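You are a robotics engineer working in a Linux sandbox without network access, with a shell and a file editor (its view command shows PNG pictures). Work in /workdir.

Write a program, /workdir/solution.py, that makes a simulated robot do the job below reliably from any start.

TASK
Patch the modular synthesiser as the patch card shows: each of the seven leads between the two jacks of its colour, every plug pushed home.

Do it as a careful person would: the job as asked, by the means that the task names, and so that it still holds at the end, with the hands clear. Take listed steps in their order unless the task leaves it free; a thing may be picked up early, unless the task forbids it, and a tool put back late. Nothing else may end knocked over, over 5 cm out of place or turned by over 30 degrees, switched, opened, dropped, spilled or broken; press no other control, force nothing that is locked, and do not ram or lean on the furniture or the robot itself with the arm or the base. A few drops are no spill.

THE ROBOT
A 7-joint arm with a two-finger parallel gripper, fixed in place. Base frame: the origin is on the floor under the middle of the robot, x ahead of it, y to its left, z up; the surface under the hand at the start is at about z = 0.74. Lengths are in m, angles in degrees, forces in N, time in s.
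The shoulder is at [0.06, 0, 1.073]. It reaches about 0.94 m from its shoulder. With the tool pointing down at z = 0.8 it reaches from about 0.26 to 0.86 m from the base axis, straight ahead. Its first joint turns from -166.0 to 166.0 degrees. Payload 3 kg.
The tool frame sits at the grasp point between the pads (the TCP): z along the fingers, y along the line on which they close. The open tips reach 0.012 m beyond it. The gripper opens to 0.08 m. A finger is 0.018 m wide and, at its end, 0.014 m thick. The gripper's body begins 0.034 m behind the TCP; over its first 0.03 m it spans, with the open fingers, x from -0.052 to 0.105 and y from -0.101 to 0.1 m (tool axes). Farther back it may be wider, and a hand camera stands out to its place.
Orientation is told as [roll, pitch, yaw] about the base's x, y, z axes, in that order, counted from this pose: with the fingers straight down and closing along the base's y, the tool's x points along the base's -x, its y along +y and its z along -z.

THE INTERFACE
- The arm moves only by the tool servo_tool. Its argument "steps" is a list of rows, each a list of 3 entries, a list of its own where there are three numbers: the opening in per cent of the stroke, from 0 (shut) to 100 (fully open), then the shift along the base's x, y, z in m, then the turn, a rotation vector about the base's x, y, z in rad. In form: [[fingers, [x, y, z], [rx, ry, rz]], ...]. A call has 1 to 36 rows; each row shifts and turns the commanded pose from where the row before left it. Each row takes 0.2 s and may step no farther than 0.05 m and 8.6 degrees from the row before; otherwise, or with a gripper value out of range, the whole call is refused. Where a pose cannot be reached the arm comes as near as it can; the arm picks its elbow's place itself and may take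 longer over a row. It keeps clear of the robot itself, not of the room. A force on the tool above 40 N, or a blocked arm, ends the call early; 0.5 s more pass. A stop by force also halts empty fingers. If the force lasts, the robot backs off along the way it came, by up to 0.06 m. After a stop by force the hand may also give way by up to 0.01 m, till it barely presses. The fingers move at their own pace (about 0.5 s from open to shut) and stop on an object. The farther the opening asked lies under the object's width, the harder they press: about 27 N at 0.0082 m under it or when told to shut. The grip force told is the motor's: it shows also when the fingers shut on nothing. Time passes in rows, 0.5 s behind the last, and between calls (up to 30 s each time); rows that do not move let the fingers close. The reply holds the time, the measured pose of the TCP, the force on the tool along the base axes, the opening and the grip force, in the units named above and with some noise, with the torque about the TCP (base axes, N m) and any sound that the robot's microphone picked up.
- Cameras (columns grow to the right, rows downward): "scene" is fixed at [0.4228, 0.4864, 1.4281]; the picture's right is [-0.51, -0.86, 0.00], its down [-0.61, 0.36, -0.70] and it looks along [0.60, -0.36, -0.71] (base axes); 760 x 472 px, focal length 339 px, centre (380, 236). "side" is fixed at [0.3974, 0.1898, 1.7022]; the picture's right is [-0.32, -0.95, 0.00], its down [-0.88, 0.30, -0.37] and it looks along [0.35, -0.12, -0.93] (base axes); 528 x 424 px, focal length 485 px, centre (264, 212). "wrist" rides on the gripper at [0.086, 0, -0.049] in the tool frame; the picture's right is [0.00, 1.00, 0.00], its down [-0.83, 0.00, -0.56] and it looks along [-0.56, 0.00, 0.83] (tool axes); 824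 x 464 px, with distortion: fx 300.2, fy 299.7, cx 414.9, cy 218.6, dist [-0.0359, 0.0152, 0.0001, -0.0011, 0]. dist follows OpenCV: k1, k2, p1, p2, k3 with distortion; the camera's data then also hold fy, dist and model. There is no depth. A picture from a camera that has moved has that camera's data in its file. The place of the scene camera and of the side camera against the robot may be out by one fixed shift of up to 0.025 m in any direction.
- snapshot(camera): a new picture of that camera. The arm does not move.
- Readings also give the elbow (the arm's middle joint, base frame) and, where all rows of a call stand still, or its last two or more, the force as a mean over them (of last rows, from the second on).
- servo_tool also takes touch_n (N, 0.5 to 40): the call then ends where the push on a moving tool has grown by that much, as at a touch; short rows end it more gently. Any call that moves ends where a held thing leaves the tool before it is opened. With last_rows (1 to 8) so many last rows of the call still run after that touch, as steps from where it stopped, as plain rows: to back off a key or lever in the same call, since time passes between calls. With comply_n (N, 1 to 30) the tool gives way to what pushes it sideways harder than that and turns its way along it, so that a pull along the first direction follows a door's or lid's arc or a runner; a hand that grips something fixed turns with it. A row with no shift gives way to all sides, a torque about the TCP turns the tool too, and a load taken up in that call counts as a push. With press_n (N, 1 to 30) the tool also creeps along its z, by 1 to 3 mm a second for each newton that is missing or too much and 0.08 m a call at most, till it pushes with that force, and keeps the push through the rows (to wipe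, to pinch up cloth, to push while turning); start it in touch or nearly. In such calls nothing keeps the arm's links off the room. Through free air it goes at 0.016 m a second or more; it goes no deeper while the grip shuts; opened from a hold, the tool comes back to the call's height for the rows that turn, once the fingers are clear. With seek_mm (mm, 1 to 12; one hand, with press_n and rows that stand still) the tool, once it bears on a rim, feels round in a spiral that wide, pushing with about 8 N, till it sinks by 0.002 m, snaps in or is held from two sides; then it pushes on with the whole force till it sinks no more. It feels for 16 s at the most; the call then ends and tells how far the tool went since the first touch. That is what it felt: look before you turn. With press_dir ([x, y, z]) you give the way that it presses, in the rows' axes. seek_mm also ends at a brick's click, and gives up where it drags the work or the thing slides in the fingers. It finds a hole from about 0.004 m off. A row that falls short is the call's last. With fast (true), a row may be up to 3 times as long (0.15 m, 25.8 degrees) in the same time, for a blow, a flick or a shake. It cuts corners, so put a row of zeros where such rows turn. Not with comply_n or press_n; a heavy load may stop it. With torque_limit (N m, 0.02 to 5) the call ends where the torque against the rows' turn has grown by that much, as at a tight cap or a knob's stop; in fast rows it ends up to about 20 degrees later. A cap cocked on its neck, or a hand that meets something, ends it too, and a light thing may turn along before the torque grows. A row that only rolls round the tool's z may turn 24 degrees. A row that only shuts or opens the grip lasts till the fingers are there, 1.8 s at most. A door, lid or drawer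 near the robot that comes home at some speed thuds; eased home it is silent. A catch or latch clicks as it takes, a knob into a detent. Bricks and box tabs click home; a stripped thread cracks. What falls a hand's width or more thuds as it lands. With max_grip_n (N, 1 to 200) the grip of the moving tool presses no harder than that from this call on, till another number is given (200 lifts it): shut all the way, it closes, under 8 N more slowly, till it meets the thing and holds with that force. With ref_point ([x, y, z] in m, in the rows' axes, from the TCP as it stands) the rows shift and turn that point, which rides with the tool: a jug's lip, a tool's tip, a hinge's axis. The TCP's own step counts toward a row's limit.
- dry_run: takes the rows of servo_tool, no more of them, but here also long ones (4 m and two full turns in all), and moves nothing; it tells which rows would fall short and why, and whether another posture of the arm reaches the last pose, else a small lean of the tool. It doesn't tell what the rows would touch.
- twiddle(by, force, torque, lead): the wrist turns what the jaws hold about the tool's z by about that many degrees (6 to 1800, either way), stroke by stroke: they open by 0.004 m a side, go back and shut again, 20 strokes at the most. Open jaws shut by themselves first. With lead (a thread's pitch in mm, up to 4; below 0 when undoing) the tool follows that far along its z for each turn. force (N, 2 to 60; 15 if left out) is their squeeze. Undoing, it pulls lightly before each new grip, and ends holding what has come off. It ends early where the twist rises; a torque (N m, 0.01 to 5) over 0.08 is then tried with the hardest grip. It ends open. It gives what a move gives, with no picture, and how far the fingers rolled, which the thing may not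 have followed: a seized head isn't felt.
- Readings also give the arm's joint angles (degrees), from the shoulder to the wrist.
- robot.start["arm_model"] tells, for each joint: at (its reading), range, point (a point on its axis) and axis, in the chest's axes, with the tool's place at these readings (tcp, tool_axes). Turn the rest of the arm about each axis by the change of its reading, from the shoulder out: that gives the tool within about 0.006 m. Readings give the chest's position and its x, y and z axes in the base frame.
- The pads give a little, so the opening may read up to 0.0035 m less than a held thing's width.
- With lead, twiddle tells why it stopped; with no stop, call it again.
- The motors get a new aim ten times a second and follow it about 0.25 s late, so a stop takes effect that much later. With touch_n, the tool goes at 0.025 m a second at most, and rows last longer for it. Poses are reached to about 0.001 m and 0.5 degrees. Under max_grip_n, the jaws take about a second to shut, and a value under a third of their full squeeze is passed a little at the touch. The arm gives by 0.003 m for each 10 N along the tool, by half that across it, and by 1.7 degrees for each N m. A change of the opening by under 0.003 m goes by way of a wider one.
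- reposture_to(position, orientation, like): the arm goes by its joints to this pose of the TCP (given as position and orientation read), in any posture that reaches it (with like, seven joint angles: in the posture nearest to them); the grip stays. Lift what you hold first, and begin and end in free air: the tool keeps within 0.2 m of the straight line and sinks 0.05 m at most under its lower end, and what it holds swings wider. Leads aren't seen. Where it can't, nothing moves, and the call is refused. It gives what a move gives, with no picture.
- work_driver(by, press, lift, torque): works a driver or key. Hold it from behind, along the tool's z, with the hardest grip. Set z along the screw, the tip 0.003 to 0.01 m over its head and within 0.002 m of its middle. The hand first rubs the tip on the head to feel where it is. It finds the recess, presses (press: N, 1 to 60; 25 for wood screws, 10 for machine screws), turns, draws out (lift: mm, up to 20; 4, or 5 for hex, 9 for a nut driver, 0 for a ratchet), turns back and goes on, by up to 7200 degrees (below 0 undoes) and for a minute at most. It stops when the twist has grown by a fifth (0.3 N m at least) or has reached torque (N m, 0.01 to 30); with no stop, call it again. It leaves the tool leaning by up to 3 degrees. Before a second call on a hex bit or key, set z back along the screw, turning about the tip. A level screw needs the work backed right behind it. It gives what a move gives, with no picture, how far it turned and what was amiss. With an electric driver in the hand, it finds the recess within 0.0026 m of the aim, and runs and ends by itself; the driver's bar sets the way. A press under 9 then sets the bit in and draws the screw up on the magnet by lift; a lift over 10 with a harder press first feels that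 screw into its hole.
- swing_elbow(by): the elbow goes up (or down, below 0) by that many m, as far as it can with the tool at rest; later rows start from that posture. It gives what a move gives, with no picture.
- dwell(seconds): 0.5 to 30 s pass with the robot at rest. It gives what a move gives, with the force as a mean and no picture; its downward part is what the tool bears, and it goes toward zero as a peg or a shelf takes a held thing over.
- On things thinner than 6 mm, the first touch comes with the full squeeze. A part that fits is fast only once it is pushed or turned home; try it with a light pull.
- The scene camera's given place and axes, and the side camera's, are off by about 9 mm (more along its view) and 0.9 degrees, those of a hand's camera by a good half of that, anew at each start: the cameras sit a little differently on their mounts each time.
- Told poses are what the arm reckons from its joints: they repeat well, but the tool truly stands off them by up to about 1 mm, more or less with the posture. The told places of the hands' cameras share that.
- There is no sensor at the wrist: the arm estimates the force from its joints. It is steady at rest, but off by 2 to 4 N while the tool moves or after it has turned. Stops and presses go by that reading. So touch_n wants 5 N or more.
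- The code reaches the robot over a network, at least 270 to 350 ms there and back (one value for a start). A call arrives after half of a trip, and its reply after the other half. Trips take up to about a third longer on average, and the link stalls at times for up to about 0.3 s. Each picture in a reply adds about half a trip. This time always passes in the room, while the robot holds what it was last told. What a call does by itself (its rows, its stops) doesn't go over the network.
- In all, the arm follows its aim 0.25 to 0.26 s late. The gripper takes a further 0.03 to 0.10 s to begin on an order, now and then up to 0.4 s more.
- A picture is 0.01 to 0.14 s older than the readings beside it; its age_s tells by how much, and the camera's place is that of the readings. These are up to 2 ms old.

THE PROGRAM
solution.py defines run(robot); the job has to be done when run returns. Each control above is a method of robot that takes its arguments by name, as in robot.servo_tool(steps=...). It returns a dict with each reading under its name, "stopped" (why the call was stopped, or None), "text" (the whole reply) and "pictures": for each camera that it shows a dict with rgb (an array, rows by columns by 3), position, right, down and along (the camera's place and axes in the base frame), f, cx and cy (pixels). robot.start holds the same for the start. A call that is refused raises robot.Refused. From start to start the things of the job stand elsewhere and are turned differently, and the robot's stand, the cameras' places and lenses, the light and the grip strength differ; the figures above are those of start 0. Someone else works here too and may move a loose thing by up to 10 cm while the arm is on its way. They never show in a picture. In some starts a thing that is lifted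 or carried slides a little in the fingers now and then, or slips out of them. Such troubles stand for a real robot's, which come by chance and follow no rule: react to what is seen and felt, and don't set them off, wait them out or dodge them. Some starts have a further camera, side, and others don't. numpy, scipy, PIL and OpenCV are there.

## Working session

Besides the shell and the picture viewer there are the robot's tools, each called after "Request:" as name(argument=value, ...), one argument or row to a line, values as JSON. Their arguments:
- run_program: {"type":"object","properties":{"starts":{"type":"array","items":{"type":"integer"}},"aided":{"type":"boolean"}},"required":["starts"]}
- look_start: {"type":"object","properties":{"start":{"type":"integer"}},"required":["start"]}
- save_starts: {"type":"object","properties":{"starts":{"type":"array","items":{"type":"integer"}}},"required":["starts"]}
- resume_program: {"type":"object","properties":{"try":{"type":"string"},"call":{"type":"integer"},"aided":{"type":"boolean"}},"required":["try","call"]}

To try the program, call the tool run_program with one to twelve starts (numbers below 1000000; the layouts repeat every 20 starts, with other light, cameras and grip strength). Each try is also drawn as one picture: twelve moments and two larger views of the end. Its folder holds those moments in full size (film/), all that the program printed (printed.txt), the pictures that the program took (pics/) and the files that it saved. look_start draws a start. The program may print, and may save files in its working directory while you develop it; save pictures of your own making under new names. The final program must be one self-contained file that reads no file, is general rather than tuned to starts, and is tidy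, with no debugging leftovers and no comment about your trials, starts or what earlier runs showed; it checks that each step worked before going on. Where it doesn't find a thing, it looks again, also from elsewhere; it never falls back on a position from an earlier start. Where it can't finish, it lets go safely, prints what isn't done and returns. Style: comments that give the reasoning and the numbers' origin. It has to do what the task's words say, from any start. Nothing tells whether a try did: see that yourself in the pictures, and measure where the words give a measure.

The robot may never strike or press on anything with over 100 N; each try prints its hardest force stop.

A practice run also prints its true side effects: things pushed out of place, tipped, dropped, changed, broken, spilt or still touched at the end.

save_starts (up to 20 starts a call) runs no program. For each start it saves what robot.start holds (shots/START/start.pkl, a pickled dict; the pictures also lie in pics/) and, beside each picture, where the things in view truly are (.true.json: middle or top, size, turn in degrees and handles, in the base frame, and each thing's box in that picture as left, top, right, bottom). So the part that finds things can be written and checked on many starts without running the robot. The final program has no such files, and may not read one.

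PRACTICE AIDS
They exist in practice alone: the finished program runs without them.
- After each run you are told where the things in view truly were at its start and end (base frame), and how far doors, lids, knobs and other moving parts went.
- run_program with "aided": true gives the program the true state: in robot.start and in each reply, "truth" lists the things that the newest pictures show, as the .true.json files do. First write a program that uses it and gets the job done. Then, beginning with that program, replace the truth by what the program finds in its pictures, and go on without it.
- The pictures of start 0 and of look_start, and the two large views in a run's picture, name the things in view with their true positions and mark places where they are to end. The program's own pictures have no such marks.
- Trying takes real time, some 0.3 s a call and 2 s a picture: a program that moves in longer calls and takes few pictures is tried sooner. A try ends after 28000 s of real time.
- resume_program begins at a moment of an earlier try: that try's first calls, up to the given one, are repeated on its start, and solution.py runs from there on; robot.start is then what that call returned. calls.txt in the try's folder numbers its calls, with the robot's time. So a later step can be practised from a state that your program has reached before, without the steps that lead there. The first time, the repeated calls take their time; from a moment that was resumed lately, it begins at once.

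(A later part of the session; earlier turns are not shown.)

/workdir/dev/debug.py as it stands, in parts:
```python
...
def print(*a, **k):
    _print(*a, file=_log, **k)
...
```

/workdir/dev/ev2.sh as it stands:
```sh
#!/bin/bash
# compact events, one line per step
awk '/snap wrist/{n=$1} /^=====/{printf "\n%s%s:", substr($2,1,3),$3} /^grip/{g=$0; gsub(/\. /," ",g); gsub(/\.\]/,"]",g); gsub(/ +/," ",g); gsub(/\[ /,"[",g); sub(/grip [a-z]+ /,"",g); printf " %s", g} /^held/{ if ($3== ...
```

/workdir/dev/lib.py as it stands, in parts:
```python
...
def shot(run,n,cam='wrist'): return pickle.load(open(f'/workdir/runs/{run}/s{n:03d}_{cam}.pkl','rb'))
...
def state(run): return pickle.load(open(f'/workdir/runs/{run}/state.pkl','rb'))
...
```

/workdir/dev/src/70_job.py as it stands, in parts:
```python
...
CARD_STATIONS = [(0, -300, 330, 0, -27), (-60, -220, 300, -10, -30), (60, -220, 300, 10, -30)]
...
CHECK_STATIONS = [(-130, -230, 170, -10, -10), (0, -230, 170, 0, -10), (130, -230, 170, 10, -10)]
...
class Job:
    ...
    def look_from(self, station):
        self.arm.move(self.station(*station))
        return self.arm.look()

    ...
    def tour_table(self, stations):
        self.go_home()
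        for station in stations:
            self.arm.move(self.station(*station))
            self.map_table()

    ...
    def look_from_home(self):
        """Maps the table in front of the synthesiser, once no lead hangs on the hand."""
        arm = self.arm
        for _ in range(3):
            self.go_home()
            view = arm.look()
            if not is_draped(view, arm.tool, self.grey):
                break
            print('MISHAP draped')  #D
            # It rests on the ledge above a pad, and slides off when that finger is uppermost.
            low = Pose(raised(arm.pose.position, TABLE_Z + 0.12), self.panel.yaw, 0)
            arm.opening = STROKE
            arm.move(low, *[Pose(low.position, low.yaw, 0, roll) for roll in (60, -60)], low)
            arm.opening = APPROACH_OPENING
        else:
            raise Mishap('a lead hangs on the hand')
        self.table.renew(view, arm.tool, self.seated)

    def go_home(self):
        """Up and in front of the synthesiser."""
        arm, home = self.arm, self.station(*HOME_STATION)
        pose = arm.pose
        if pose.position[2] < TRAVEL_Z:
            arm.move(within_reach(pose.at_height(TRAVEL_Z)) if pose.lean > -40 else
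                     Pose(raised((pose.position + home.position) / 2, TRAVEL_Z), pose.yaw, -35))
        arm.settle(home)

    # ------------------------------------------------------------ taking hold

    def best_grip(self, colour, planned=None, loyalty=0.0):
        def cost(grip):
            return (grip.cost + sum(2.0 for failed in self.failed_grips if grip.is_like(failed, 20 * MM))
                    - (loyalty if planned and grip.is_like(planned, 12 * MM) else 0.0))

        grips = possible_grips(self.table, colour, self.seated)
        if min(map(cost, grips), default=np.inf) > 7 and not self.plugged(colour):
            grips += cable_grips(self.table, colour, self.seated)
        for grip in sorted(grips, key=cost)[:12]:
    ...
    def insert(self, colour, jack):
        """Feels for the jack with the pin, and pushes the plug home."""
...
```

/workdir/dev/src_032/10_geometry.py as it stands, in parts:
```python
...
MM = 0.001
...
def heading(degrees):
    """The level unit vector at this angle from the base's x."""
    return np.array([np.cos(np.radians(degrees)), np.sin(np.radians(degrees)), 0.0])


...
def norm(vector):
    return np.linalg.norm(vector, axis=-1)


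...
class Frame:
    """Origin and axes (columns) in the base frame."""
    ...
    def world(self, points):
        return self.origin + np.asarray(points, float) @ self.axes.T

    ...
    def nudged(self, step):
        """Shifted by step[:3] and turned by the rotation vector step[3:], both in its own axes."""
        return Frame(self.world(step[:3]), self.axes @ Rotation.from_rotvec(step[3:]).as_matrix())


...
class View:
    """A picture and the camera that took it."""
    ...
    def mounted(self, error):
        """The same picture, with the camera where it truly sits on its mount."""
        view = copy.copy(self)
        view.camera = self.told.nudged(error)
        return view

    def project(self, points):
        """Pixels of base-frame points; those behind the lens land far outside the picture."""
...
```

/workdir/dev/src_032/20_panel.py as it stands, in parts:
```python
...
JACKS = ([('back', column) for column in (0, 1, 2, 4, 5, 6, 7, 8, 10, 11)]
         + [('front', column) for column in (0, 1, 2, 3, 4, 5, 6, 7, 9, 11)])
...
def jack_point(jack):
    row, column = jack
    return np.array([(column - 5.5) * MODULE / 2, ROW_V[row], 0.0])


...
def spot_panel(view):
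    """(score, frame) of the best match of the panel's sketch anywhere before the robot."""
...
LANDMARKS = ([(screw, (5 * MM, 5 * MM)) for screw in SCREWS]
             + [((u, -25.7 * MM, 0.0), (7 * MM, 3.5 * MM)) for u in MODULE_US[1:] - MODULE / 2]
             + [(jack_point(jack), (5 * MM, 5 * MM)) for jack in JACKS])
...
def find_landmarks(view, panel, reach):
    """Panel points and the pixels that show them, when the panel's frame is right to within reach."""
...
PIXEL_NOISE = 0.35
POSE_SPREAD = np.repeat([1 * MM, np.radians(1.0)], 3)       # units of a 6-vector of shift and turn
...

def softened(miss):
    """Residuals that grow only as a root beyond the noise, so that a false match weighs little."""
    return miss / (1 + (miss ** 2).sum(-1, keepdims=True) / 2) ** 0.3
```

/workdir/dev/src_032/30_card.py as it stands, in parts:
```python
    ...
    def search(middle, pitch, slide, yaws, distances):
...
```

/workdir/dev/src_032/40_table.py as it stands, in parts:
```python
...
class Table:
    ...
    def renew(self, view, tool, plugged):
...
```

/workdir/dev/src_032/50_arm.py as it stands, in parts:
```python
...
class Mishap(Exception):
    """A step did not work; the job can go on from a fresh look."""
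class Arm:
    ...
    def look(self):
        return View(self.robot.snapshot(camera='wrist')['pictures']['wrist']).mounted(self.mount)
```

View /workdir/pics/a.png

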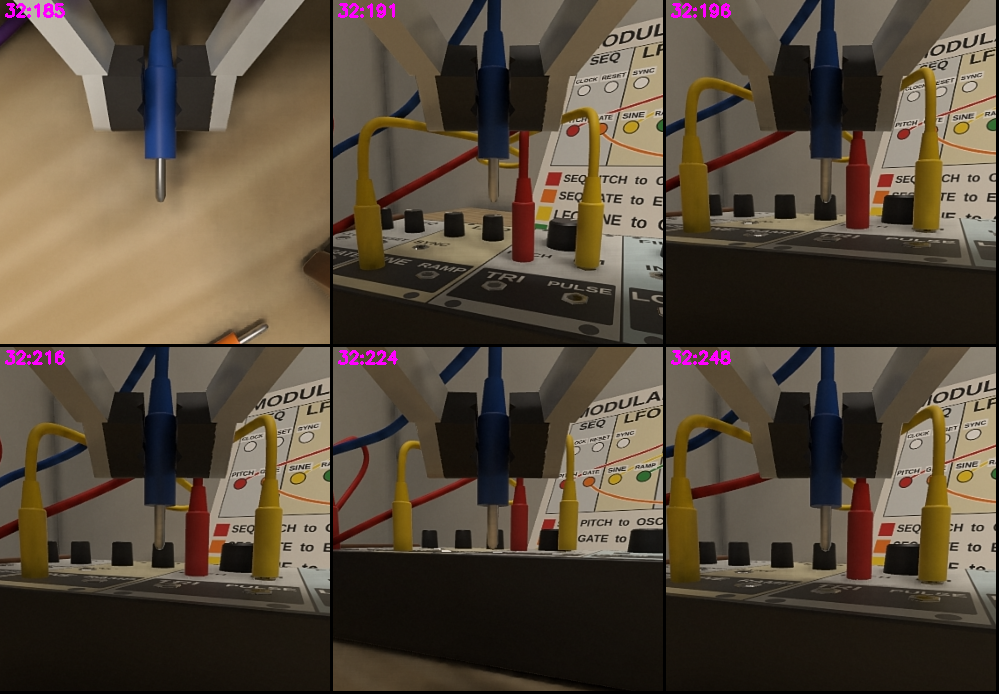

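```bash
cd /workdir; python3 - <<'E'
import re
p='dev/src/20_panel.py'; s=open(p).read()
s=s.replace('''def softened(miss):''','''def refit_panel(views, panel):
    """(number of landmarks that fit, frame) of a panel that may have slid on the table by a few mm."""
    def placed(values):
        return panel.nudged(np.insert(values, 2, [0, 0, 0]) * POSE_SPREAD)

    def misses(values):
        return np.vstack([(view.project(placed(values).world(points)) - pixels) / PIXEL_NOISE
                          for view, (points, pixels) in zip(views, matches)])

    values = np.zeros(3)
    for reach in (12 * MM, 2 * MM):
        matches = [find_landmarks(view, placed(values), reach) for view in views]
        values = least_squares(lambda values: np.append(softened(misses(values)), values / 20), values).x
    return int((norm(misses(values)) < 3).sum()), placed(values)


def jack_shift(panel, other):
    """How far a jack lies from its place in another frame of the panel, at the most."""
    points = [jack_point(jack) for jack in JACKS]
    return norm(panel.world(points) - other.world(points)).max()


def softened(miss):''')
open(p,'w').write(s)
E
cat > dev/t41.py <<'E'
exec(open('/workdir/dev/lib.py').read())
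for run in sys.argv[1:]:
    st=state(run); P=Frame(*st['panel']); L=open(f'/workdir/runs/{run}/log.txt').read()
    homes=[int(re.search(r'#(\d+) snap',part).group(1)) for part in L.split('=====')[1:] if re.search(r'#(\d+) snap',part)]
    checks=[[int(n) for n in re.findall(r'#(\d+) snap',part)[-3:]] for part in L.split('\ncheck ')[:-1]]
    V=lambda n: View(shot(run,n)['pic']).mounted(st['mount'])
    t=time.time()
    H=[refit_panel([V(n)],P) for n in homes]; C=[refit_panel([V(n) for n in c],P) for c in checks]
    print(run,'H',' '.join('%.1f/%d'%(jack_shift(f,P)/MM,c) for c,f in H[:60]),'| C',' '.join('%.1f/%d'%(jack_shift(f,P)/MM,c) for c,f in C[:8]),'%.1fs'%(time.time()-t))
E
python3 dev/t41.py $(ls runs | grep -E '^0(29|32)_')
```

```text
029_start100 H 0.7/29 0.8/29 0.7/28 0.4/28 0.9/28 1.0/29 0.6/26 0.7/25 0.9/26 1.0/26 0.9/26 1.0/24 2.0/24 1.1/24 0.6/23 1.0/23 0.7/23 1.0/23 0.6/23 1.0/23 1.1/21 1.2/21 0.8/23 1.2/19 0.7/19 1.0/18 | C 0.6/70 4.1s
029_start101 H 0.6/31 0.7/31 0.6/30 0.8/30 0.7/29 0.7/28 0.7/27 0.9/27 0.6/24 0.5/25 0.9/25 0.7/25 0.6/25 0.6/24 0.7/24 0.5/24 0.9/24 0.9/20 1.2/20 0.8/21 0.6/23 0.9/22 0.9/21 1.1/21 0.8/20 0.8/20 0.8/20 0.8/20 0.6/20 0.8/19 0.9/19 0.8/15 0.3/17 0.3/16 0.6/16 0.7/16 0.6/16 0.6/16 0.5/16 0.2/16 0.4/16 0.9/16 0.6/16 0.6/16 0.9/16 0.4/16 0.5/16 0.5/16 0.5/16 0.3/15 0.7/16 0.8/16 | C 0.8/85 0.6/90 0.6/82 0.7/88 0.6/85 0.4/85 0.6/85 0.3/87 12.6s
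029_start102 H 0.2/31 0.3/31 0.2/30 0.3/29 0.1/28 0.5/26 0.4/27 0.2/25 0.3/25 0.1/26 0.5/25 0.2/25 0.4/24 0.2/24 0.3/20 0.3/21 0.3/20 | C 0.4/78 2.8s
029_start104 H 0.6/31 1.0/31 0.5/32 0.5/31 0.7/31 0.4/31 0.3/28 0.7/27 0.8/26 0.5/26 0.6/26 0.7/25 0.7/26 0.7/24 0.8/24 0.6/24 0.6/25 0.6/21 0.9/21 0.8/22 0.4/17 0.8/20 | C 0.1/112 0.1/74 3.3s
029_start105 H 0.9/31 1.0/31 1.2/30 1.1/30 1.4/27 0.9/27 0.9/25 1.0/25 1.2/25 0.9/27 0.8/24 1.0/27 1.1/26 0.9/20 1.4/27 1.1/26 1.1/26 1.1/25 1.0/26 1.0/23 0.6/25 1.0/26 1.0/27 0.8/23 0.8/26 0.8/26 0.9/23 0.8/21 0.8/21 0.8/17 1.2/16 0.9/19 1.0/17 1.2/19 0.8/19 0.9/16 1.1/17 0.9/17 1.0/17 0.9/19 1.1/19 0.9/19 0.8/18 0.9/18 0.8/18 1.2/19 1.9/19 2.0/15 2.0/15 1.9/17 2.0/16 2.0/15 2.2/17 1.7/15 1.7/18 1.6/17 1.7/16 1.5/15 1.7/20 1.5/17 | C 1.0/112 1.1/104 1.1/111 1.0/114 1.2/106 1.4/116 1.2/108 1.0/105 34.0s
029_start108 H 0.7/30 0.2/31 0.5/29 0.4/28 0.2/28 0.5/27 0.5/28 0.5/26 0.4/26 0.6/26 0.6/26 0.2/25 0.5/26 0.4/26 0.5/27 0.5/24 0.6/23 0.3/24 0.4/24 0.5/22 0.8/21 0.3/21 0.7/22 0.6/22 0.4/23 0.4/22 0.6/22 0.4/22 0.6/21 0.6/22 0.5/20 0.6/20 0.7/18 | C 0.2/76 5.6s
029_start109 H 0.5/31 0.7/31 0.2/30 0.5/30 0.2/29 0.6/26 0.2/26 0.5/26 0.7/25 0.5/26 0.5/25 0.5/26 0.7/22 0.4/22 0.5/23 0.7/23 0.5/22 0.5/23 0.4/23 0.5/23 0.6/21 0.7/19 0.7/20 0.8/15 | C 0.3/121 0.2/122 0.2/105 0.1/71 5.4s
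029_start110 H 1.6/30 1.0/30 1.1/30 1.6/29 1.1/28 1.2/26 1.1/26 1.3/26 1.2/24 1.3/25 1.4/25 1.0/23 1.5/23 1.4/23 1.2/21 1.3/22 1.3/22 1.3/23 1.1/21 0.9/21 1.3/21 1.2/20 1.1/18 1.0/17 | C 0.2/117 0.4/103 0.2/69 4.9s
029_start111 H 0.7/26 0.2/25 0.2/25 0.2/25 0.4/24 0.5/25 0.7/21 0.5/24 0.2/26 0.4/23 0.6/23 0.5/23 0.4/24 0.5/25 0.5/23 0.8/23 0.6/25 0.5/22 0.6/22 0.4/20 0.5/19 0.8/18 0.4/17 0.4/18 | C 0.1/72 4.2s
029_start117 H 0.6/35 0.6/32 0.4/31 0.4/31 0.5/30 0.6/32 0.6/30 0.8/29 0.6/27 0.7/28 0.5/27 0.5/26 1.0/27 0.9/29 0.8/24 0.6/26 0.6/23 0.7/27 0.7/23 0.9/24 0.7/22 0.8/22 0.5/21 0.9/20 0.7/19 0.8/16 | C 0.4/85 0.1/55 4.5s
029_start119 H 0.6/28 0.5/26 0.5/25 0.2/26 0.5/26 0.5/23 0.5/22 0.7/21 0.7/22 0.6/23 0.6/21 0.2/20 0.8/20 0.5/18 0.3/20 0.5/22 0.8/21 0.6/20 0.5/20 0.5/18 0.4/18 0.7/16 0.8/17 0.5/16 0.5/15 0.5/12 0.4/15 0.5/13 | C 0.3/116 0.0/72 4.6s
029_start120 H 0.3/30 0.6/30 0.4/29 0.2/29 0.7/28 0.8/27 0.5/27 0.7/27 0.8/26 0.8/27 0.5/27 0.6/27 0.6/27 0.7/26 0.6/26 0.6/25 0.5/26 0.4/27 0.7/26 0.7/26 0.9/22 0.7/21 1.2/20 | C 0.3/78 3.8s
032_start121 H 0.6/28 0.2/29 0.5/27 0.6/28 0.5/27 0.5/24 0.4/24 0.5/22 0.4/21 0.6/22 0.6/21 0.4/22 0.4/21 0.5/19 0.5/19 0.4/19 0.6/18 0.7/18 0.3/19 0.5/20 0.6/17 0.5/17 0.6/17 0.3/18 0.6/18 0.5/17 | C 0.1/69 4.0s
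032_start123 H 0.8/28 0.7/29 0.6/27 0.5/29 0.3/27 0.5/25 0.8/27 0.7/26 0.7/26 0.8/26 0.6/26 0.7/26 0.5/26 0.8/25 0.6/26 0.7/26 0.6/26 0.7/23 0.9/21 0.7/22 0.7/22 0.5/19 0.9/17 0.5/15 | C 0.1/64 4.2s
032_start125 H 0.8/32 0.9/33 0.8/31 0.7/31 1.0/30 1.0/29 0.6/28 0.8/28 1.0/26 0.8/28 1.1/29 1.2/28 1.1/27 1.3/27 0.8/26 1.1/23 0.8/25 0.9/23 | C 0.5/66 3.5s
032_start126 H 0.6/28 0.6/28 0.5/27 0.3/25 0.4/26 0.6/27 0.5/23 0.6/23 0.5/25 0.5/25 0.4/25 0.4/23 0.3/23 0.6/23 0.7/23 0.8/22 0.8/22 0.6/21 0.8/19 0.8/18 | C 0.1/70 3.7s
032_start127 H 1.2/31 0.9/30 0.8/29 0.9/29 1.2/29 0.9/27 1.1/28 0.9/29 0.9/27 1.2/27 0.9/27 1.1/27 1.1/26 0.9/26 0.9/26 0.9/26 1.0/25 1.2/24 0.9/25 1.0/24 0.9/24 1.2/22 1.0/21 1.1/20 1.2/20 1.0/18 | C 0.3/71 4.0s
032_start129 H 0.8/31 0.6/33 0.7/30 0.7/32 0.8/30 0.8/27 0.8/25 0.8/26 0.8/25 0.8/25 0.9/24 1.0/26 1.0/22 0.8/20 0.9/22 0.7/23 1.1/24 0.7/24 0.8/22 0.8/20 0.8/18 0.9/18 0.8/17 0.9/15 | C 0.8/117 0.3/71 4.5s
032_start132 H 0.5/31 0.7/30 0.6/32 0.5/29 0.5/27 0.4/26 0.4/29 0.5/27 0.5/27 0.6/25 0.6/24 0.2/24 0.4/24 0.6/23 0.6/24 0.5/25 0.5/24 0.7/22 0.6/22 0.5/20 0.9/19 0.4/18 | C 0.1/120 0.1/77 0.2/73 4.6s
032_start133 H 0.6/26 0.9/26 0.6/26 0.4/25 0.5/23 0.7/23 0.5/22 0.6/24 0.6/24 0.8/21 0.5/20 0.7/20 0.6/20 0.6/20 0.8/19 0.8/21 0.6/19 0.8/20 0.6/19 | C 0.2/75 2.9s
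032_start134 H 0.7/28 0.5/27 0.6/26 0.5/25 0.6/26 0.7/25 0.7/26 0.8/25 0.6/25 0.7/23 0.6/24 0.7/23 0.6/23 0.6/22 0.6/21 0.7/22 0.6/21 0.6/20 0.7/20 0.7/19 0.8/19 0.7/15 | C 0.1/73 3.3s
032_start135 H 0.9/30 0.9/30 0.9/29 5.3/29 5.0/30 6.9/30 7.4/29 7.5/30 7.6/29 7.5/30 7.6/30 7.7/26 7.7/28 7.6/23 7.4/25 7.5/26 7.7/25 7.5/24 7.3/24 7.2/21 7.4/21 7.9/20 7.6/20 7.3/21 7.5/21 7.4/17 7.6/19 7.3/17 7.2/17 7.3/17 7.6/17 7.5/15 7.4/15 7.5/14 7.2/14 7.3/13 7.3/15 | C 6.7/143 6.7/129 6.7/73 6.9s
032_start136 H 0.5/29 0.6/30 0.6/29 0.6/29 0.5/27 0.5/25 0.7/27 0.5/27 0.3/25 0.6/24 0.4/24 0.9/23 0.8/25 0.4/22 0.5/22 0.2/22 0.5/23 0.5/24 0.4/23 0.5/23 0.1/23 0.5/22 0.6/23 0.2/22 0.4/22 0.4/20 0.4/20 0.5/19 0.7/19 0.4/20 | C 0.3/91 0.3/93 0.2/70 7.0s
032_start138 H 0.6/31 0.5/32 0.6/30 0.9/29 0.7/28 0.6/26 0.6/27 0.7/29 0.6/25 0.9/26 0.7/26 0.6/25 0.5/27 0.9/25 0.6/26 0.9/25 0.9/22 0.8/24 0.7/23 0.9/21 | C 0.3/75 4.0s
```

```bash
cd /workdir; cat > dev/t42.py <<'E'
import re,sys,glob,numpy as np,collections
tot=collections.Counter()
for f in sorted(glob.glob('/workdir/runs/029_*/log.txt')+glob.glob('/workdir/runs/032_*/log.txt')):
    if '135' in f or '105' in f: continue
    L=open(f).read(); out=[]
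    for part in L.split('=====')[1:]:
        pk=re.findall(r'^poke (\S+) (\S+) (\S+) (\S+) (\S+)',part,re.M)
        if not pk: continue
        n=0
        for p in pk:
            if float(p[2])>2.5: break
            n+=1
        else: n='x'
        out.append(str(n)); tot[n]+=1
    print(f.split('/')[-2],' '.join(out))
print(tot)
E
python3 dev/t42.py
```

```text
029_start100 0 0 0 0 0 0 0 0 0 0 0 1 0 0 0
029_start101 1 0 1 1 1 0 1 1 0 0 0 1 0 1 0 1 0 0 0 0 0 1 0 1 4 1 0 0 0 1 6 1
029_start102 0 0 0 0 0 0 0 1 0 0 0 0 0 0
029_start104 1 0 0 1 0 0 0 0 0 0 0 0 0 0
029_start108 0 0 0 0 0 1 0 0 0 0 0 1 0 0 1 0 0 0
029_start109 0 0 0 x 0 0 0 0 0 0 1 0 0 0 0 0 0
029_start110 2 0 0 0 0 0 0 0 0 0 0 0 0 0 2 0
029_start111 0 1 0 0 1 0 1 0 0 0 0 0 0 1 0 1
029_start117 1 0 7 1 1 0 1 0 0 0 1 0 1 1 1 1 0
029_start119 0 3 0 0 0 0 x 0 1 0 1 0 0 1 0 0
029_start120 0 2 0 0 0 1 x 0 0 0 0 0 0 0 0
032_start121 0 1 0 0 0 0 0 0 0 0 0 0 0 0
032_start123 0 0 0 0 0 0 1 0 0 0 0 0 0 0 0 0
032_start125 0 0 0 0 0 0 0 0 0 0 0 0 0 0
032_start126 0 0 0 0 0 0 0 0 0 0 0 0 0 2 2
032_start127 1 0 0 0 0 0 1 0 0 1 0 0 1 0
032_start129 1 0 1 1 0 1 1 1 1 0 1 1 1 0
032_start132 1 1 0 0 x 0 0 1 1 1 0 0 1 0 0 0
032_start133 0 0 0 0 0 0 0 0 0 0 0 0 0 0
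032_start134 1 0 1 1 0 1 1 1 1 0 1 0 0 0 0
032_start136 0 0 0 1 0 1 0 0 0 0 1 0 0 0 0
032_start138 1 0 0 0 1 1 1 0 0 1 0 0 0 0
Counter({0: 260, 1: 78, 2: 5, 'x': 4, 4: 1, 6: 1, 7: 1, 3: 1})
```

```bash
cd /workdir; python3 - <<'E'
p='dev/src/70_job.py'; s=open(p).read()
s=s.replace('''        else:
            raise Mishap('a lead hangs on the hand')
        self.table.renew(view, arm.tool, self.seated)
''','''        else:
            raise Mishap('a lead hangs on the hand')
        count, seen = refit_panel([view], self.panel)
        if count < 6 or jack_shift(seen, self.panel) > 2 * MM:      # from this far, it shows up to 2 mm off
            self.look_over_panel()
            self.go_home()
            view = arm.look()
        self.table.renew(view, arm.tool, self.seated)

    def look_over_panel(self):
        """Close views of the jacks.  They place the panel anew, since a pull of 6 N may slide the case."""
        self.go_home()
        views = [self.look_from(station) for station in CHECK_STATIONS]
        enough = len(LANDMARKS) * len(views) / 5                    # all plugs and cables leave twice that in sight
        count, seen = refit_panel(views, self.panel)
        if count < enough:
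            count, seen = refit_panel(views, max(map(spot_panel, views), key=lambda found: found[0])[1])
        print('refit', count, round(jack_shift(seen, self.panel) / MM, 1))  #D
        if count >= enough and jack_shift(seen, self.panel) > 1.2 * MM:     # less is within the fit's own scatter
            self.panel = self.table.panel = seen
        return views
''')
s=s.replace('''            self.go_home()
            views = [self.look_from(station) for station in CHECK_STATIONS]
            gaps =''','''            views = self.look_over_panel()
            gaps =''')
s=s.replace('''"""Maps the table in front of the synthesiser, once no lead hangs on the hand."""''','''"""Checks the synthesiser's place and maps the table in front of it, once no lead hangs on the hand."""''')
open(p,'w').write(s)
E
cat > dev/t43.py <<'E'
exec(open('/workdir/dev/lib.py').read())
# a far slide: pretend that the panel was believed elsewhere
rng=np.random.default_rng(0)
for run in sys.argv[1:]:
    st=state(run); P=Frame(*st['panel']); L=open(f'/workdir/runs/{run}/log.txt').read()
    c=[[int(n) for n in re.findall(r'#(\d+) snap',part)[-3:]] for part in L.split('\ncheck ')[:-1]][-1]
    views=[View(shot(run,n)['pic']).mounted(st['mount']) for n in c]
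    out=[]
    for d in (8,20,50,90):
        a=rng.uniform(0,360); W=P.nudged(np.r_[d*MM*heading(a),0,0,np.radians(rng.uniform(-1,1)*d/8)])
        count,seen=refit_panel(views,W); out.append(f'{d}:{count}/{jack_shift(seen,P)/MM:.1f}')
    sc,g=max(map(spot_panel,views),key=lambda f:f[0]); count,seen=refit_panel(views,g)
    print(run,*out,'spot %.2f'%sc,count,'%.1f'%(jack_shift(seen,P)/MM), seen.origin[2])
black=[View(dict(shot(run,c[0])['pic'],rgb=np.zeros((464,824,3),'u1')))]
print(refit_panel(black,P)[0])
E
python3 dev/t43.py $(ls runs | grep -E '^032_')
```

```text
032_start121 8:69/0.1 20:3/22.7 50:4/44.7 90:1/104.6 spot 0.66 0 318.9 0.79
032_start123 8:64/0.1 20:64/0.1 50:4/45.9 90:2/110.0 spot 0.62 2 302.4 0.79
032_start125 8:66/0.5 20:4/13.3 50:52/56.4 90:1/99.0 spot 0.62 2 560.7 0.79
032_start126 8:70/0.1 20:9/27.8 50:4/49.2 90:4/85.8 spot 0.65 2 409.6 0.79
032_start127 8:71/0.3 20:26/15.5 50:55/55.8 90:2/96.8 spot 0.62 2 301.3 0.79
032_start129 8:71/0.3 20:23/15.4 50:2/58.9 90:4/95.1 spot 0.65 2 381.7 0.79
032_start132 8:73/0.2 20:0/23.4 50:1/45.2 90:2/111.7 spot 0.62 2 272.0 0.79
032_start133 8:75/0.2 20:7/1.9 50:6/61.3 90:2/106.2 spot 0.64 0 307.0 0.79
032_start134 8:73/0.1 20:73/0.1 50:3/56.0 90:1/109.0 spot 0.66 2 332.8 0.79
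032_start135 8:73/6.7 20:6/27.3 50:1/57.2 90:5/100.6 spot 0.63 1 312.7 0.79
032_start136 8:70/0.2 20:20/15.8 50:2/52.8 90:2/113.5 spot 0.61 0 222.3 0.79
032_start138 8:75/0.3 20:11/28.2 50:62/56.3 90:4/107.3 spot 0.65 2 536.9 0.79
0
```

```bash
cd /workdir; cat > dev/t44.py <<'E'
exec(open('/workdir/dev/lib.py').read())
for run in sys.argv[1:]:
    st=state(run); P=Frame(*st['panel']); L=open(f'/workdir/runs/{run}/log.txt').read()
    homes=[int(re.search(r'#(\d+) snap',part).group(1)) for part in L.split('=====')[1:] if re.search(r'#(\d+) snap',part)]
    out=[]
    for n in (homes[0],homes[len(homes)//2],homes[-1]):
        v=View(shot(run,n)['pic']).mounted(st['mount'])
        sc,g=spot_panel(v); count,seen=refit_panel([v],g)
        out.append('%.2f/%.0f -> %d/%.1f |'%(sc,jack_shift(g,P)/MM,count,jack_shift(seen,P)/MM))
    print(run,*out)
E
python3 dev/t44.py $(ls runs | grep -E '^032_')
```

```text
032_start121 0.67/391 -> 2/384.7 | 0.67/392 -> 2/384.3 | 0.68/390 -> 2/383.7 |
032_start123 0.49/6 -> 29/1.0 | 0.47/405 -> 2/400.2 | 0.47/403 -> 1/402.2 |
032_start125 0.41/2 -> 32/0.8 | 0.42/365 -> 2/373.5 | 0.42/363 -> 1/354.6 |
032_start126 0.61/412 -> 1/403.5 | 0.61/412 -> 2/404.9 | 0.62/409 -> 1/403.2 |
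032_start127 0.57/382 -> 1/372.9 | 0.56/383 -> 1/386.0 | 0.56/383 -> 2/381.6 |
032_start129 0.49/4 -> 31/0.9 | 0.44/4 -> 22/0.9 | 0.45/358 -> 0/357.8 |
032_start132 0.44/5 -> 31/0.6 | 0.41/6 -> 24/0.6 | 0.41/396 -> 0/396.4 |
032_start133 0.49/3 -> 26/0.6 | 0.47/397 -> 1/401.7 | 0.47/397 -> 1/401.3 |
032_start134 0.64/389 -> 1/387.1 | 0.64/388 -> 1/400.2 | 0.63/388 -> 1/389.0 |
032_start135 0.50/3 -> 30/0.7 | 0.49/6 -> 23/7.0 | 0.44/361 -> 1/362.9 |
032_start136 0.47/1 -> 29/0.5 | 0.41/2 -> 22/0.5 | 0.41/367 -> 0/366.6 |
032_start138 0.49/3 -> 31/0.5 | 0.46/3 -> 26/0.7 | 0.44/364 -> 0/363.6 |
```

```bash
cd /workdir; python3 - <<'E'
p='dev/src/70_job.py'; s=open(p).read()
s=s.replace('''        if count < enough:
            count, seen = refit_panel(views, max(map(spot_panel, views), key=lambda found: found[0])[1])
''','''        if count < enough:                                          # it may have been moved far
            count, seen = refit_panel(views, spot_panel(self.look_from(CARD_STATIONS[0]))[1])
''')
open(p,'w').write(s)
E
cat > dev/exp_slide.py <<'E'


# ---- experiment: the believed place of the panel is spoilt now and then
_adv0 = Job.advance
def _adv(self, colour):
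    self._steps = getattr(self, '_steps', 0) + 1
    nudge = {3: (2, -3, 1.0), 8: (-50, 40, 6), 15: (60, -30, -5)}.get(self._steps)
    if nudge:
        self._true = getattr(self, '_true', self.panel)
        self.go_home()
        self.panel = self.table.panel = self.panel.nudged(np.array([nudge[0], nudge[1], 0, 0, 0, nudge[2]]) * POSE_SPREAD)
        self.look_from_home()
        print('MISHAP slide', nudge, 'left', round(jack_shift(self.panel, self._true) / MM, 1))
    return _adv0(self, colour)
Job.advance = _adv
E
dev/build.sh dev/exp_slide.py
```

```text
(no output)
```

Request:
run_program(
  starts=[135,141,144],
)

```text
start 135: the program ran to its end; ended at 1591 s after 861 calls; force stops 2, the hardest at 40 N; side effects: none; picture: runs/033_start135/film.png
truly, at the start (base frame, m): red modular lead middle [0.871, -0.175, 0.743]; red patch plug middle [0.819, -0.27, 0.745], turned 139.0 degrees; red patch plug middle [0.859, -0.283, 0.745], turned 144.0 degrees; blue modular lead middle [0.803, -0.119, 0.743]; blue patch plug middle [0.732, -0.202, 0.745], turned -94.0 degrees; blue patch plug middle [0.769, -0.223, 0.745], turned 142.0 degrees; pink modular lead middle [0.765, -0.117, 0.744]; pink patch plug middle [0.656, -0.132, 0.745], turned -71.0 degrees; pink patch plug middle [0.672, -0.171, 0.745], turned -70.0 degrees; yellow modular lead middle [0.638, -0.023, 0.743]; yellow patch plug middle [0.548, -0.084, 0.745], turned -34.0 degrees; yellow patch plug middle [0.578, -0.114, 0.745], turned 20.0 degrees; green modular lead middle [0.4, -0.694, 0.743]; green patch plug middle [0.44, -0.593, 0.745], turned 134.0 degrees; green patch plug middle [0.476, -0.616, 0.745], turned -8.0 degrees; orange modular lead middle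 [0.276, -0.61, 0.743]
truly, at the end (base frame, m): red modular lead middle [0.619, -0.295, 0.823]; red patch plug middle [0.6, -0.22, 0.802], turned -175.0 degrees; red patch plug middle [0.552, -0.327, 0.801], turned 110.0 degrees; blue modular lead middle [0.576, -0.347, 0.845]; blue patch plug middle [0.515, -0.369, 0.801], turned 108.0 degrees; blue patch plug middle [0.526, -0.304, 0.802], turned 108.0 degrees; pink modular lead middle [0.424, -0.486, 0.815]; pink patch plug middle [0.434, -0.41, 0.802], turned 171.0 degrees; pink patch plug middle [0.423, -0.475, 0.802], turned -42.0 degrees; yellow modular lead middle [0.596, -0.33, 0.833]; yellow patch plug middle [0.533, -0.348, 0.801], turned 112.0 degrees; yellow patch plug middle [0.563, -0.262, 0.801], turned 146.0 degrees; green modular lead middle [0.566, -0.358, 0.852]; green patch plug middle [0.544, -0.283, 0.801], turned -39.0 degrees; green patch plug middle [0.497, -0.39, 0.801], turned -41.0 degrees; orange modular lead middle [0.558, -0.343, 0.86]
MISHAP slide (2, -3, 1.0) left 0.2
MISHAP slide (-50, 40, 6) left 0.6
MISHAP blue the plug did not go into its jack
MISHAP blue the fingers did not get the lead alone
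MISHAP slide (60, -30, -5) left 0.7
seated 14 set()
END wall 1748 calls 861

start 141: the program ran to its end; ended at 4138 s after 2353 calls; force stops 1, the hardest at 40 N; side effects: none; picture: runs/033_start141/film.png
truly, at the start (base frame, m): red modular lead middle [0.862, 0.247, 0.743]; red patch plug middle [0.841, 0.141, 0.745], turned 157.0 degrees; red patch plug middle [0.882, 0.141, 0.745], turned 161.0 degrees; blue modular lead middle [0.694, 0.293, 0.743]; blue patch plug middle [0.708, 0.186, 0.745], turned 29.0 degrees; blue patch plug middle [0.748, 0.199, 0.745], turned 178.0 degrees; pink modular lead middle [0.558, 0.207, 0.743]; pink patch plug middle [0.547, 0.103, 0.745], turned 14.0 degrees; pink patch plug middle [0.583, 0.1, 0.745], turned 173.0 degrees; yellow modular lead middle [0.487, 0.216, 0.743]; yellow patch plug middle [0.445, 0.115, 0.745], turned 10.0 degrees; yellow patch plug middle [0.484, 0.108, 0.745], turned 29.0 degrees; green modular lead middle [0.728, -0.424, 0.744]; green patch plug middle [0.754, -0.309, 0.745], turned 80.0 degrees; green patch plug middle [0.793, -0.349, 0.745], turned -16.0 degrees; orange modular lead middle [0.701, -0.459, 0.743]
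truly, at the end (base frame, m): red modular lead middle [0.741, 0.023, 0.819]; red patch plug middle [0.681, 0.083, 0.801], turned -149.0 degrees; red patch plug middle [0.712, -0.03, 0.801], turned -164.0 degrees; blue modular lead middle [0.745, -0.044, 0.824]; blue patch plug middle [0.71, -0.086, 0.801], turned -156.0 degrees; blue patch plug middle [0.678, -0.029, 0.801], turned -180.0 degrees; pink modular lead middle [0.491, -0.074, 0.771]; pink patch plug middle [0.446, 0.022, 0.748], turned -68.0 degrees; pink patch plug middle [0.48, -0.15, 0.748], turned -151.0 degrees; yellow modular lead middle [0.746, -0.006, 0.818]; yellow patch plug middle [0.679, 0.027, 0.801], turned -163.0 degrees; yellow patch plug middle [0.711, -0.058, 0.801], turned -170.0 degrees; green modular lead middle [0.743, -0.043, 0.834]; green patch plug middle [0.678, -0.001, 0.802], turned 11.0 degrees; green patch plug middle [0.709, -0.114, 0.801], turned -1.0 degrees; orange modular lead middle [0.635, 0.004, 0.789]
e 1881, in _adv
    return _adv0(self, colour)
  File "solution.py", line 1776, in advance
    self.look_from_home()
    ~~~~~~~~~~~~~~~~~~~^^
  File "solution.py", line 1232, in look_from_home
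    view = arm.look()
  File "solution.py", line 791, in look
    return View(self.robot.snapshot(camera='wrist')['pictures']['wrist']).mounted(self.mount)
                ~~~~~~~~~~~~~~~~~~~^^^^^^^^^^^^^^^^
  File "solution.py", line 1900, in call
    if t - s.t0 > 4200: raise RuntimeError('out of test time')
                        ^^^^^^^^^^^^^^^^^^^^^^^^^^^^^^^^^^^^^^
RuntimeError: out of test time

MISHAP slide (2, -3, 1.0) left 0.4
MISHAP slide (-50, 40, 6) left 0.8
MISHAP slide (60, -30, -5) left 72.4
MISHAP orange the plug did not go into its jack
MISHAP red the red lead is not in sight, or not within reach
MISHAP red the red lead is not in sight, or not within reach
MISHAP yellow the yellow lead is not in sight, or not within reach
MISHAP yellow the yellow lead is not in sight, or not wiEND wall 4201 calls 2351

start 144: the program ran to its end; ended at 4106 s after 2387 calls; force stops 1, the hardest at 40 N; side effects: pink patch lead b is still touched; picture: runs/033_start144/film.png
truly, at the start (base frame, m): red modular lead middle [0.808, 0.378, 0.743]; red patch plug middle [0.786, 0.272, 0.745], turned 156.0 degrees; red patch plug middle [0.828, 0.271, 0.745], turned 161.0 degrees; blue modular lead middle [0.717, 0.354, 0.743]; blue patch plug middle [0.713, 0.246, 0.745], turned 19.0 degrees; blue patch plug middle [0.755, 0.252, 0.745], turned 169.0 degrees; pink modular lead middle [0.636, 0.372, 0.743]; pink patch plug middle [0.606, 0.267, 0.745], turned 5.0 degrees; pink patch plug middle [0.648, 0.264, 0.745], turned 155.0 degrees; yellow modular lead middle [0.57, 0.386, 0.743]; yellow patch plug middle [0.533, 0.284, 0.745], turned 2.0 degrees; yellow patch plug middle [0.574, 0.278, 0.745], turned 56.0 degrees; green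 modular lead middle [0.792, -0.365, 0.743]; green patch plug middle [0.777, -0.258, 0.745], turned 164.0 degrees; green patch plug middle [0.819, -0.26, 0.745], turned 22.0 degrees; orange modular lead middle [0.681, -0.339, 0.743]
truly, at the end (base frame, m): red modular lead middle [0.728, 0.085, 0.825]; red patch plug middle [0.672, 0.155, 0.802], turned -143.0 degrees; red patch plug middle [0.708, 0.044, 0.801], turned -176.0 degrees; blue modular lead middle [0.712, -0.034, 0.824]; blue patch plug middle [0.674, 0.043, 0.801], turned -160.0 degrees; blue patch plug middle [0.709, -0.012, 0.801], turned 12.0 degrees; pink modular lead middle [0.581, -0.225, 0.811]; pink patch plug middle [0.492, -0.294, 0.745], turned -121.0 degrees; pink patch plug middle [0.641, -0.153, 0.824], turned -177.0 degrees; yellow modular lead middle [0.742, 0.072, 0.829]; yellow patch plug middle [0.708, 0.016, 0.801], turned 155.0 degrees; yellow patch plug middle [0.673, 0.099, 0.801], turned -179.0 degrees; green modular lead middle [0.738, 0.029, 0.855]; green patch plug middle [0.673, 0.072, 0.801], turned -2.0 degrees; green patch plug middle [0.709, -0.04, 0.801], turned 8.0 degrees; orange modular lead middle [0.473, 0.058, 0.755]
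e
    arm.move(mouth.shifted(-3 * MM * axis), step=0.003)
    ~~~~~~~~^^^^^^^^^^^^^^^^^^^^^^^^^^^^^^^^^^^^^^^^^^^
  File "solution.py", line 726, in move
    stop = self._run(self._rows(goals, step, 7.5))
  File "solution.py", line 717, in _run
    self._note(self.robot.servo_tool(steps=rows[first:first + 36], **options))
               ~~~~~~~~~~~~~~~~~~~~~^^^^^^^^^^^^^^^^^^^^^^^^^^^^^^^^^^^^^^^^^
  File "solution.py", line 1900, in call
    if t - s.t0 > 4200: raise RuntimeError('out of test time')
                        ^^^^^^^^^^^^^^^^^^^^^^^^^^^^^^^^^^^^^^
RuntimeError: out of test time

MISHAP slide (2, -3, 1.0) left 0.2
MISHAP slide (-50, 40, 6) left 0.9
MISHAP slide (60, -30, -5) left 72.8
MISHAP orange the plug did not go into its jack
MISHAP red the red lead is not in sight, or not within reach
MISHAP red the red lead is not in sight, or not within reach
MISHAP yellow the yellow lead is not in sight, or not within reach
MISHAP yellow the yellow lead is not in sight, or not wiEND wall 4201 calls 2387
```

```bash
cd /workdir; for s in 135 141 144; do echo == $s; grep -E '^(refit|MISHAP slide)' runs/033_start$s/log.txt | head -12 | tr '\n' ';'; echo; done; grep -B14 'MISHAP slide (60' runs/033_start141/log.txt | cut -c1-120;  grep -B14 'MISHAP slide (60' runs/033_start144/log.txt | cut -c1-120; dev/ev2.sh 033_start135
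```

```text
== 135
refit 143 6.2;MISHAP slide (2, -3, 1.0) left 0.2;refit 121 74.8;MISHAP slide (-50, 40, 6) left 0.6;refit 125 0.2;refit 100 73.2;MISHAP slide (60, -30, -5) left 0.7;refit 73 0.1;
== 141
refit 140 6.6;MISHAP slide (2, -3, 1.0) left 0.4;refit 119 74.9;MISHAP slide (-50, 40, 6) left 0.8;refit 1 186.6;MISHAP slide (60, -30, -5) left 72.4;refit 2 198.6;refit 1 199.9;refit 1 196.2;refit 1 292.9;refit 2 190.6;refit 2 189.3;
== 144
refit 143 6.4;MISHAP slide (2, -3, 1.0) left 0.2;refit 128 74.9;MISHAP slide (-50, 40, 6) left 0.9;refit 1 294.7;MISHAP slide (60, -30, -5) left 72.8;refit 1 277.7;refit 1 278.7;refit 1 263.4;refit 4 272.3;refit 3 282.3;refit 1 264.1;
   #471 servo[4] t=825.7 w=855 p=[0.5362, -0.0656, 0.9938] o=[0.1, 20.2, -1.9] f=[-0.9, 0.5, -1.4] g=0.0179 q=[-4, 5, -3
   #472 servo[2] t=827.1 w=856 p=[0.5055, -0.1106, 0.9946] o=[0.2, 20.1, -6.7] f=[1.2, 1.9, -0.2] g=0.0179 q=[-7, 2, -6,
   #473 snap wrist 
   #474 servo[5] t=830.5 w=860 p=[0.5676, -0.0034, 0.9266] o=[0.1, -9.9, -16.7] f=[-0.9, 0.3, -1.1] g=0.0179 q=[0, 3, 0,
   #475 snap wrist 
   #476 servo[3] t=833.2 w=863 p=[0.5545, -0.1147, 0.9264] o=[-0.2, -10.2, -7.0] f=[0.0, 1.2, -2.2] g=0.0179 q=[-8, 3, -
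   #477 snap wrist 
   #478 servo[3] t=835.4 w=867 p=[0.5397, -0.2291, 0.9271] o=[0.3, -10.1, 3.5] f=[-1.9, 0.1, -1.1] g=0.0179 q=[-17, 7, -
   #479 snap wrist 
   #480 servo[6] t=839.1 w=871 p=[0.4907, -0.1081, 1.1148] o=[-0.3, -26.6, -7.2] f=[-0.9, 1.1, -2.1] g=0.0179 q=[-16, -3
   #481 snap wrist 
refit 1 186.6
   #482 servo[7] t=843.5 w=877 p=[0.5056, -0.1111, 0.9944] o=[0.1, 19.7, -7.0] f=[-0.7, 2.2, -0.2] g=0.0179 q=[-18, 2, 5
   #483 snap wrist 
MISHAP slide (60, -30, -5) left 72.4
   #375 repos[0] t=695.8 w=609 p=[0.5319, -0.0013, 0.9942] o=[0.1, 19.9, 1.0] f=[-0.5, 2.1, -1.2] g=0.0180 q=[2, 4, -2, 
   #376 servo[2] t=697.1 w=609 p=[0.5045, -0.0454, 0.9947] o=[0.2, 20.0, -4.1] f=[-0.5, 1.8, -0.8] g=0.0180 q=[-1, 0, -5
   #377 snap wrist 
   #378 servo[5] t=699.7 w=611 p=[0.5601, 0.0645, 0.9269] o=[-0.6, -9.9, -14.1] f=[-0.6, 0.6, -2.7] g=0.0180 q=[6, 3, 2,
   #379 snap wrist 
   #380 servo[3] t=701.8 w=613 p=[0.5521, -0.0491, 0.9263] o=[0.4, -10.1, -3.7] f=[-0.4, 0.4, 0.4] g=0.0180 q=[-2, 1, -4
   #381 snap wrist 
   #382 servo[3] t=703.9 w=614 p=[0.5442, -0.1633, 0.9262] o=[0.0, -9.7, 6.0] f=[-2.6, 2.9, 0.5] g=0.0180 q=[-10, 4, -9,
   #383 snap wrist 
   #384 servo[6] t=707.6 w=616 p=[0.4892, -0.0449, 1.1155] o=[-0.3, -27.0, -4.4] f=[-1.9, 0.8, -0.4] g=0.0180 q=[-11, -3
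   #385 snap wrist 
refit 1 294.7
   #386 servo[7] t=712.3 w=620 p=[0.5038, -0.0454, 0.9945] o=[0.4, 19.7, -4.2] f=[-1.3, 0.9, -1.5] g=0.0180 q=[-13, -1, 
   #387 snap wrist 
MISHAP slide (60, -30, -5) left 72.8

red0: barrel [-262 154 -45] [-66 -15 10] 5.7 lay
red0: ready [-109 -232 -46] [-68 45 0] 0.3 h#57(18.7,9.0) lane h#63(19.0,8.5) P6.6 S-0.2
red1: !slide (2, -3, 1.0) left 0.2 look
red1: h#103(20.5,-3.5) lane fold h#111(20.0,-2.5) P6.8 j2.9 S1.4
red1: barrel [-122 -107 -46] [44 -15 -10] 5.2 barrel [-124 -102 -46] [190 30 0] 7.1 draw
red1: ready [-178 -210 -46] [47 45 0] 1.0 h#153(19.7,0.5) h#157(18.7,1.0) P6.3 S0.9
yel2: ready [-223 -130 -46] [87 30 0] 1.7 h#178(22.6,-14.5) lane h#184(21.3,-17.0) P3.3 j4.6 S0.8
yel3: !slide (-50, 40, 6) left 0.6 ready [-156 -166 -45] [-4 30 0] 2.3 h#217(25.6,-15.5) h#221(25.9,-18.0) P-0.3 h#226(25.0,-17.0) P2.8 S0.7
blu4: barrel [-265 86 -45] [-74 0 0] 3.9 lay
blu4: ready [-117 -232 -45] [-76 45 0] 0.4 h#267(19.7,6.0) lane h#273(19.3,-0.5) P0.6 h#278(19.6,-3.5) P1.5 h#283(19.4,-4.5) P-0.1 h#288(19.6,-5.0) P0.2 h#293(19.5,-4.5) P-0.0 h#298(19.5,-5.0) P-0.2 brush h#306(19.6,-4.0) P-0.2 h#310(19.9,-3.0) P-0.1 h#315(20.2,-4.0) P0.1 h#320(20.3,-3.5) P0.1 h#325(20.0,-3.5) P-0.2 h#330(19.7,-4.0) !blue the plug did not go into its jack lay [check 0.5 0.0 - - 0.0 -1.0 - - - - - - - -]
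blu4: ready [-121 -231 -45] [-71 45 0] 0.4 h#359(18.9,13.5) lane fold h#366(17.6,9.5) P6.2 j4.2 S1.8
blu5: barrel [-16 -121 -45] [2 -15 0] 4.5 !blue the fingers did not get the lead alone
blu5: barrel [-17 -112 -45] [20 -15 -10] 4.6 draw
blu5: ready [-44 -243 -45] [28 45 0] 0.2 h#416(20.0,2.0) h#420(19.0,2.5) P6.1 j4.9 j4.8 j4.7 j4.6 S0.7 h#430(19.3,-1.6) SR0.4
gre6: !slide (60, -30, -5) left 0.7 ready [235 82 -45] [-101 45 0] 1.2 h#463(20.3,1.5) lane h#469(19.9,-5.5) P0.6 h#474(19.7,-8.5) P5.4 j3.2 S0.3
gre7: ready [-120 -217 -45] [22 30 0] 1.1 h#494(22.7,-4.5) h#498(22.2,-9.0) P-0.7 h#503(22.4,-8.5) P4.2 j4.2 j2.7 S0.5
ora8: ready [246 -35 -45] [-100 45 0] 0.5 h#526(19.3,1.5) lane h#532(18.0,-5.0) P-0.2 h#537(18.0,-7.5) P6.7 j2.6 S0.3
ora9: barrel [-145 -152 -45] [27 -15 0] 3.9 draw
ora9: barrel [-158 -154 -45] [26 0 0] 3.8 draw
ora9: ready [-155 -176 -45] [21 30 0] 1.9 h#593(23.6,-15.0) h#597(22.9,-19.0) P-0.6 h#602(23.0,-17.0) P3.3 S0.3
pur10: ready [198 -166 -45] [-103 45 0] 0.5 h#624(20.1,-1.0) lane fold h#631(19.1,-1.0) P0.3 h#636(19.4,-1.0) P7.2 S0.2
pur11: barrel [-11 -140 -45] [19 -15 0] 3.9 draw
pur11: ready [9 -230 -45] [43 45 0] 0.8 h#673(19.3,-1.0) h#677(18.5,1.0) P6.4 j2.8 S0.7
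pin12: barrel [-249 -56 -45] [85 15 0] 4.9 lay
pin12: ready [-54 -235 -45] [-73 45 0] 0.4 h#717(19.5,3.5) lane fold h#724(18.3,3.0) P6.7 j5.3 j4.8 j4.8 j4.5 S0.5 h#734(18.4,4.4) SR0.5
pin13: look barrel [86 -94 -45] [168 30 -10] 8.9
pin13: h#767(20.8,-1.5) lane h#775(20.6,-2.0) P0.9 h#780(21.2,-2.0) P7.0 S0.3
pin13: look
pin13: h#809(21.0,-2.0) lane h#816(20.8,-3.0) P6.2 S2.1
pin13: ready [-23 -198 -45] [-6 30 0] 1.0 h#835(23.0,-15.5) h#839(22.8,-18.0) P3.2 j5.1 j4.8 j4.3 S1.6 h#849? [check 0.5 0.0 0.0 -0.5 0.5 -1.0 0.5 -0.5 0.5 0.0 0.5 -0.5 1.5 1.0]
```

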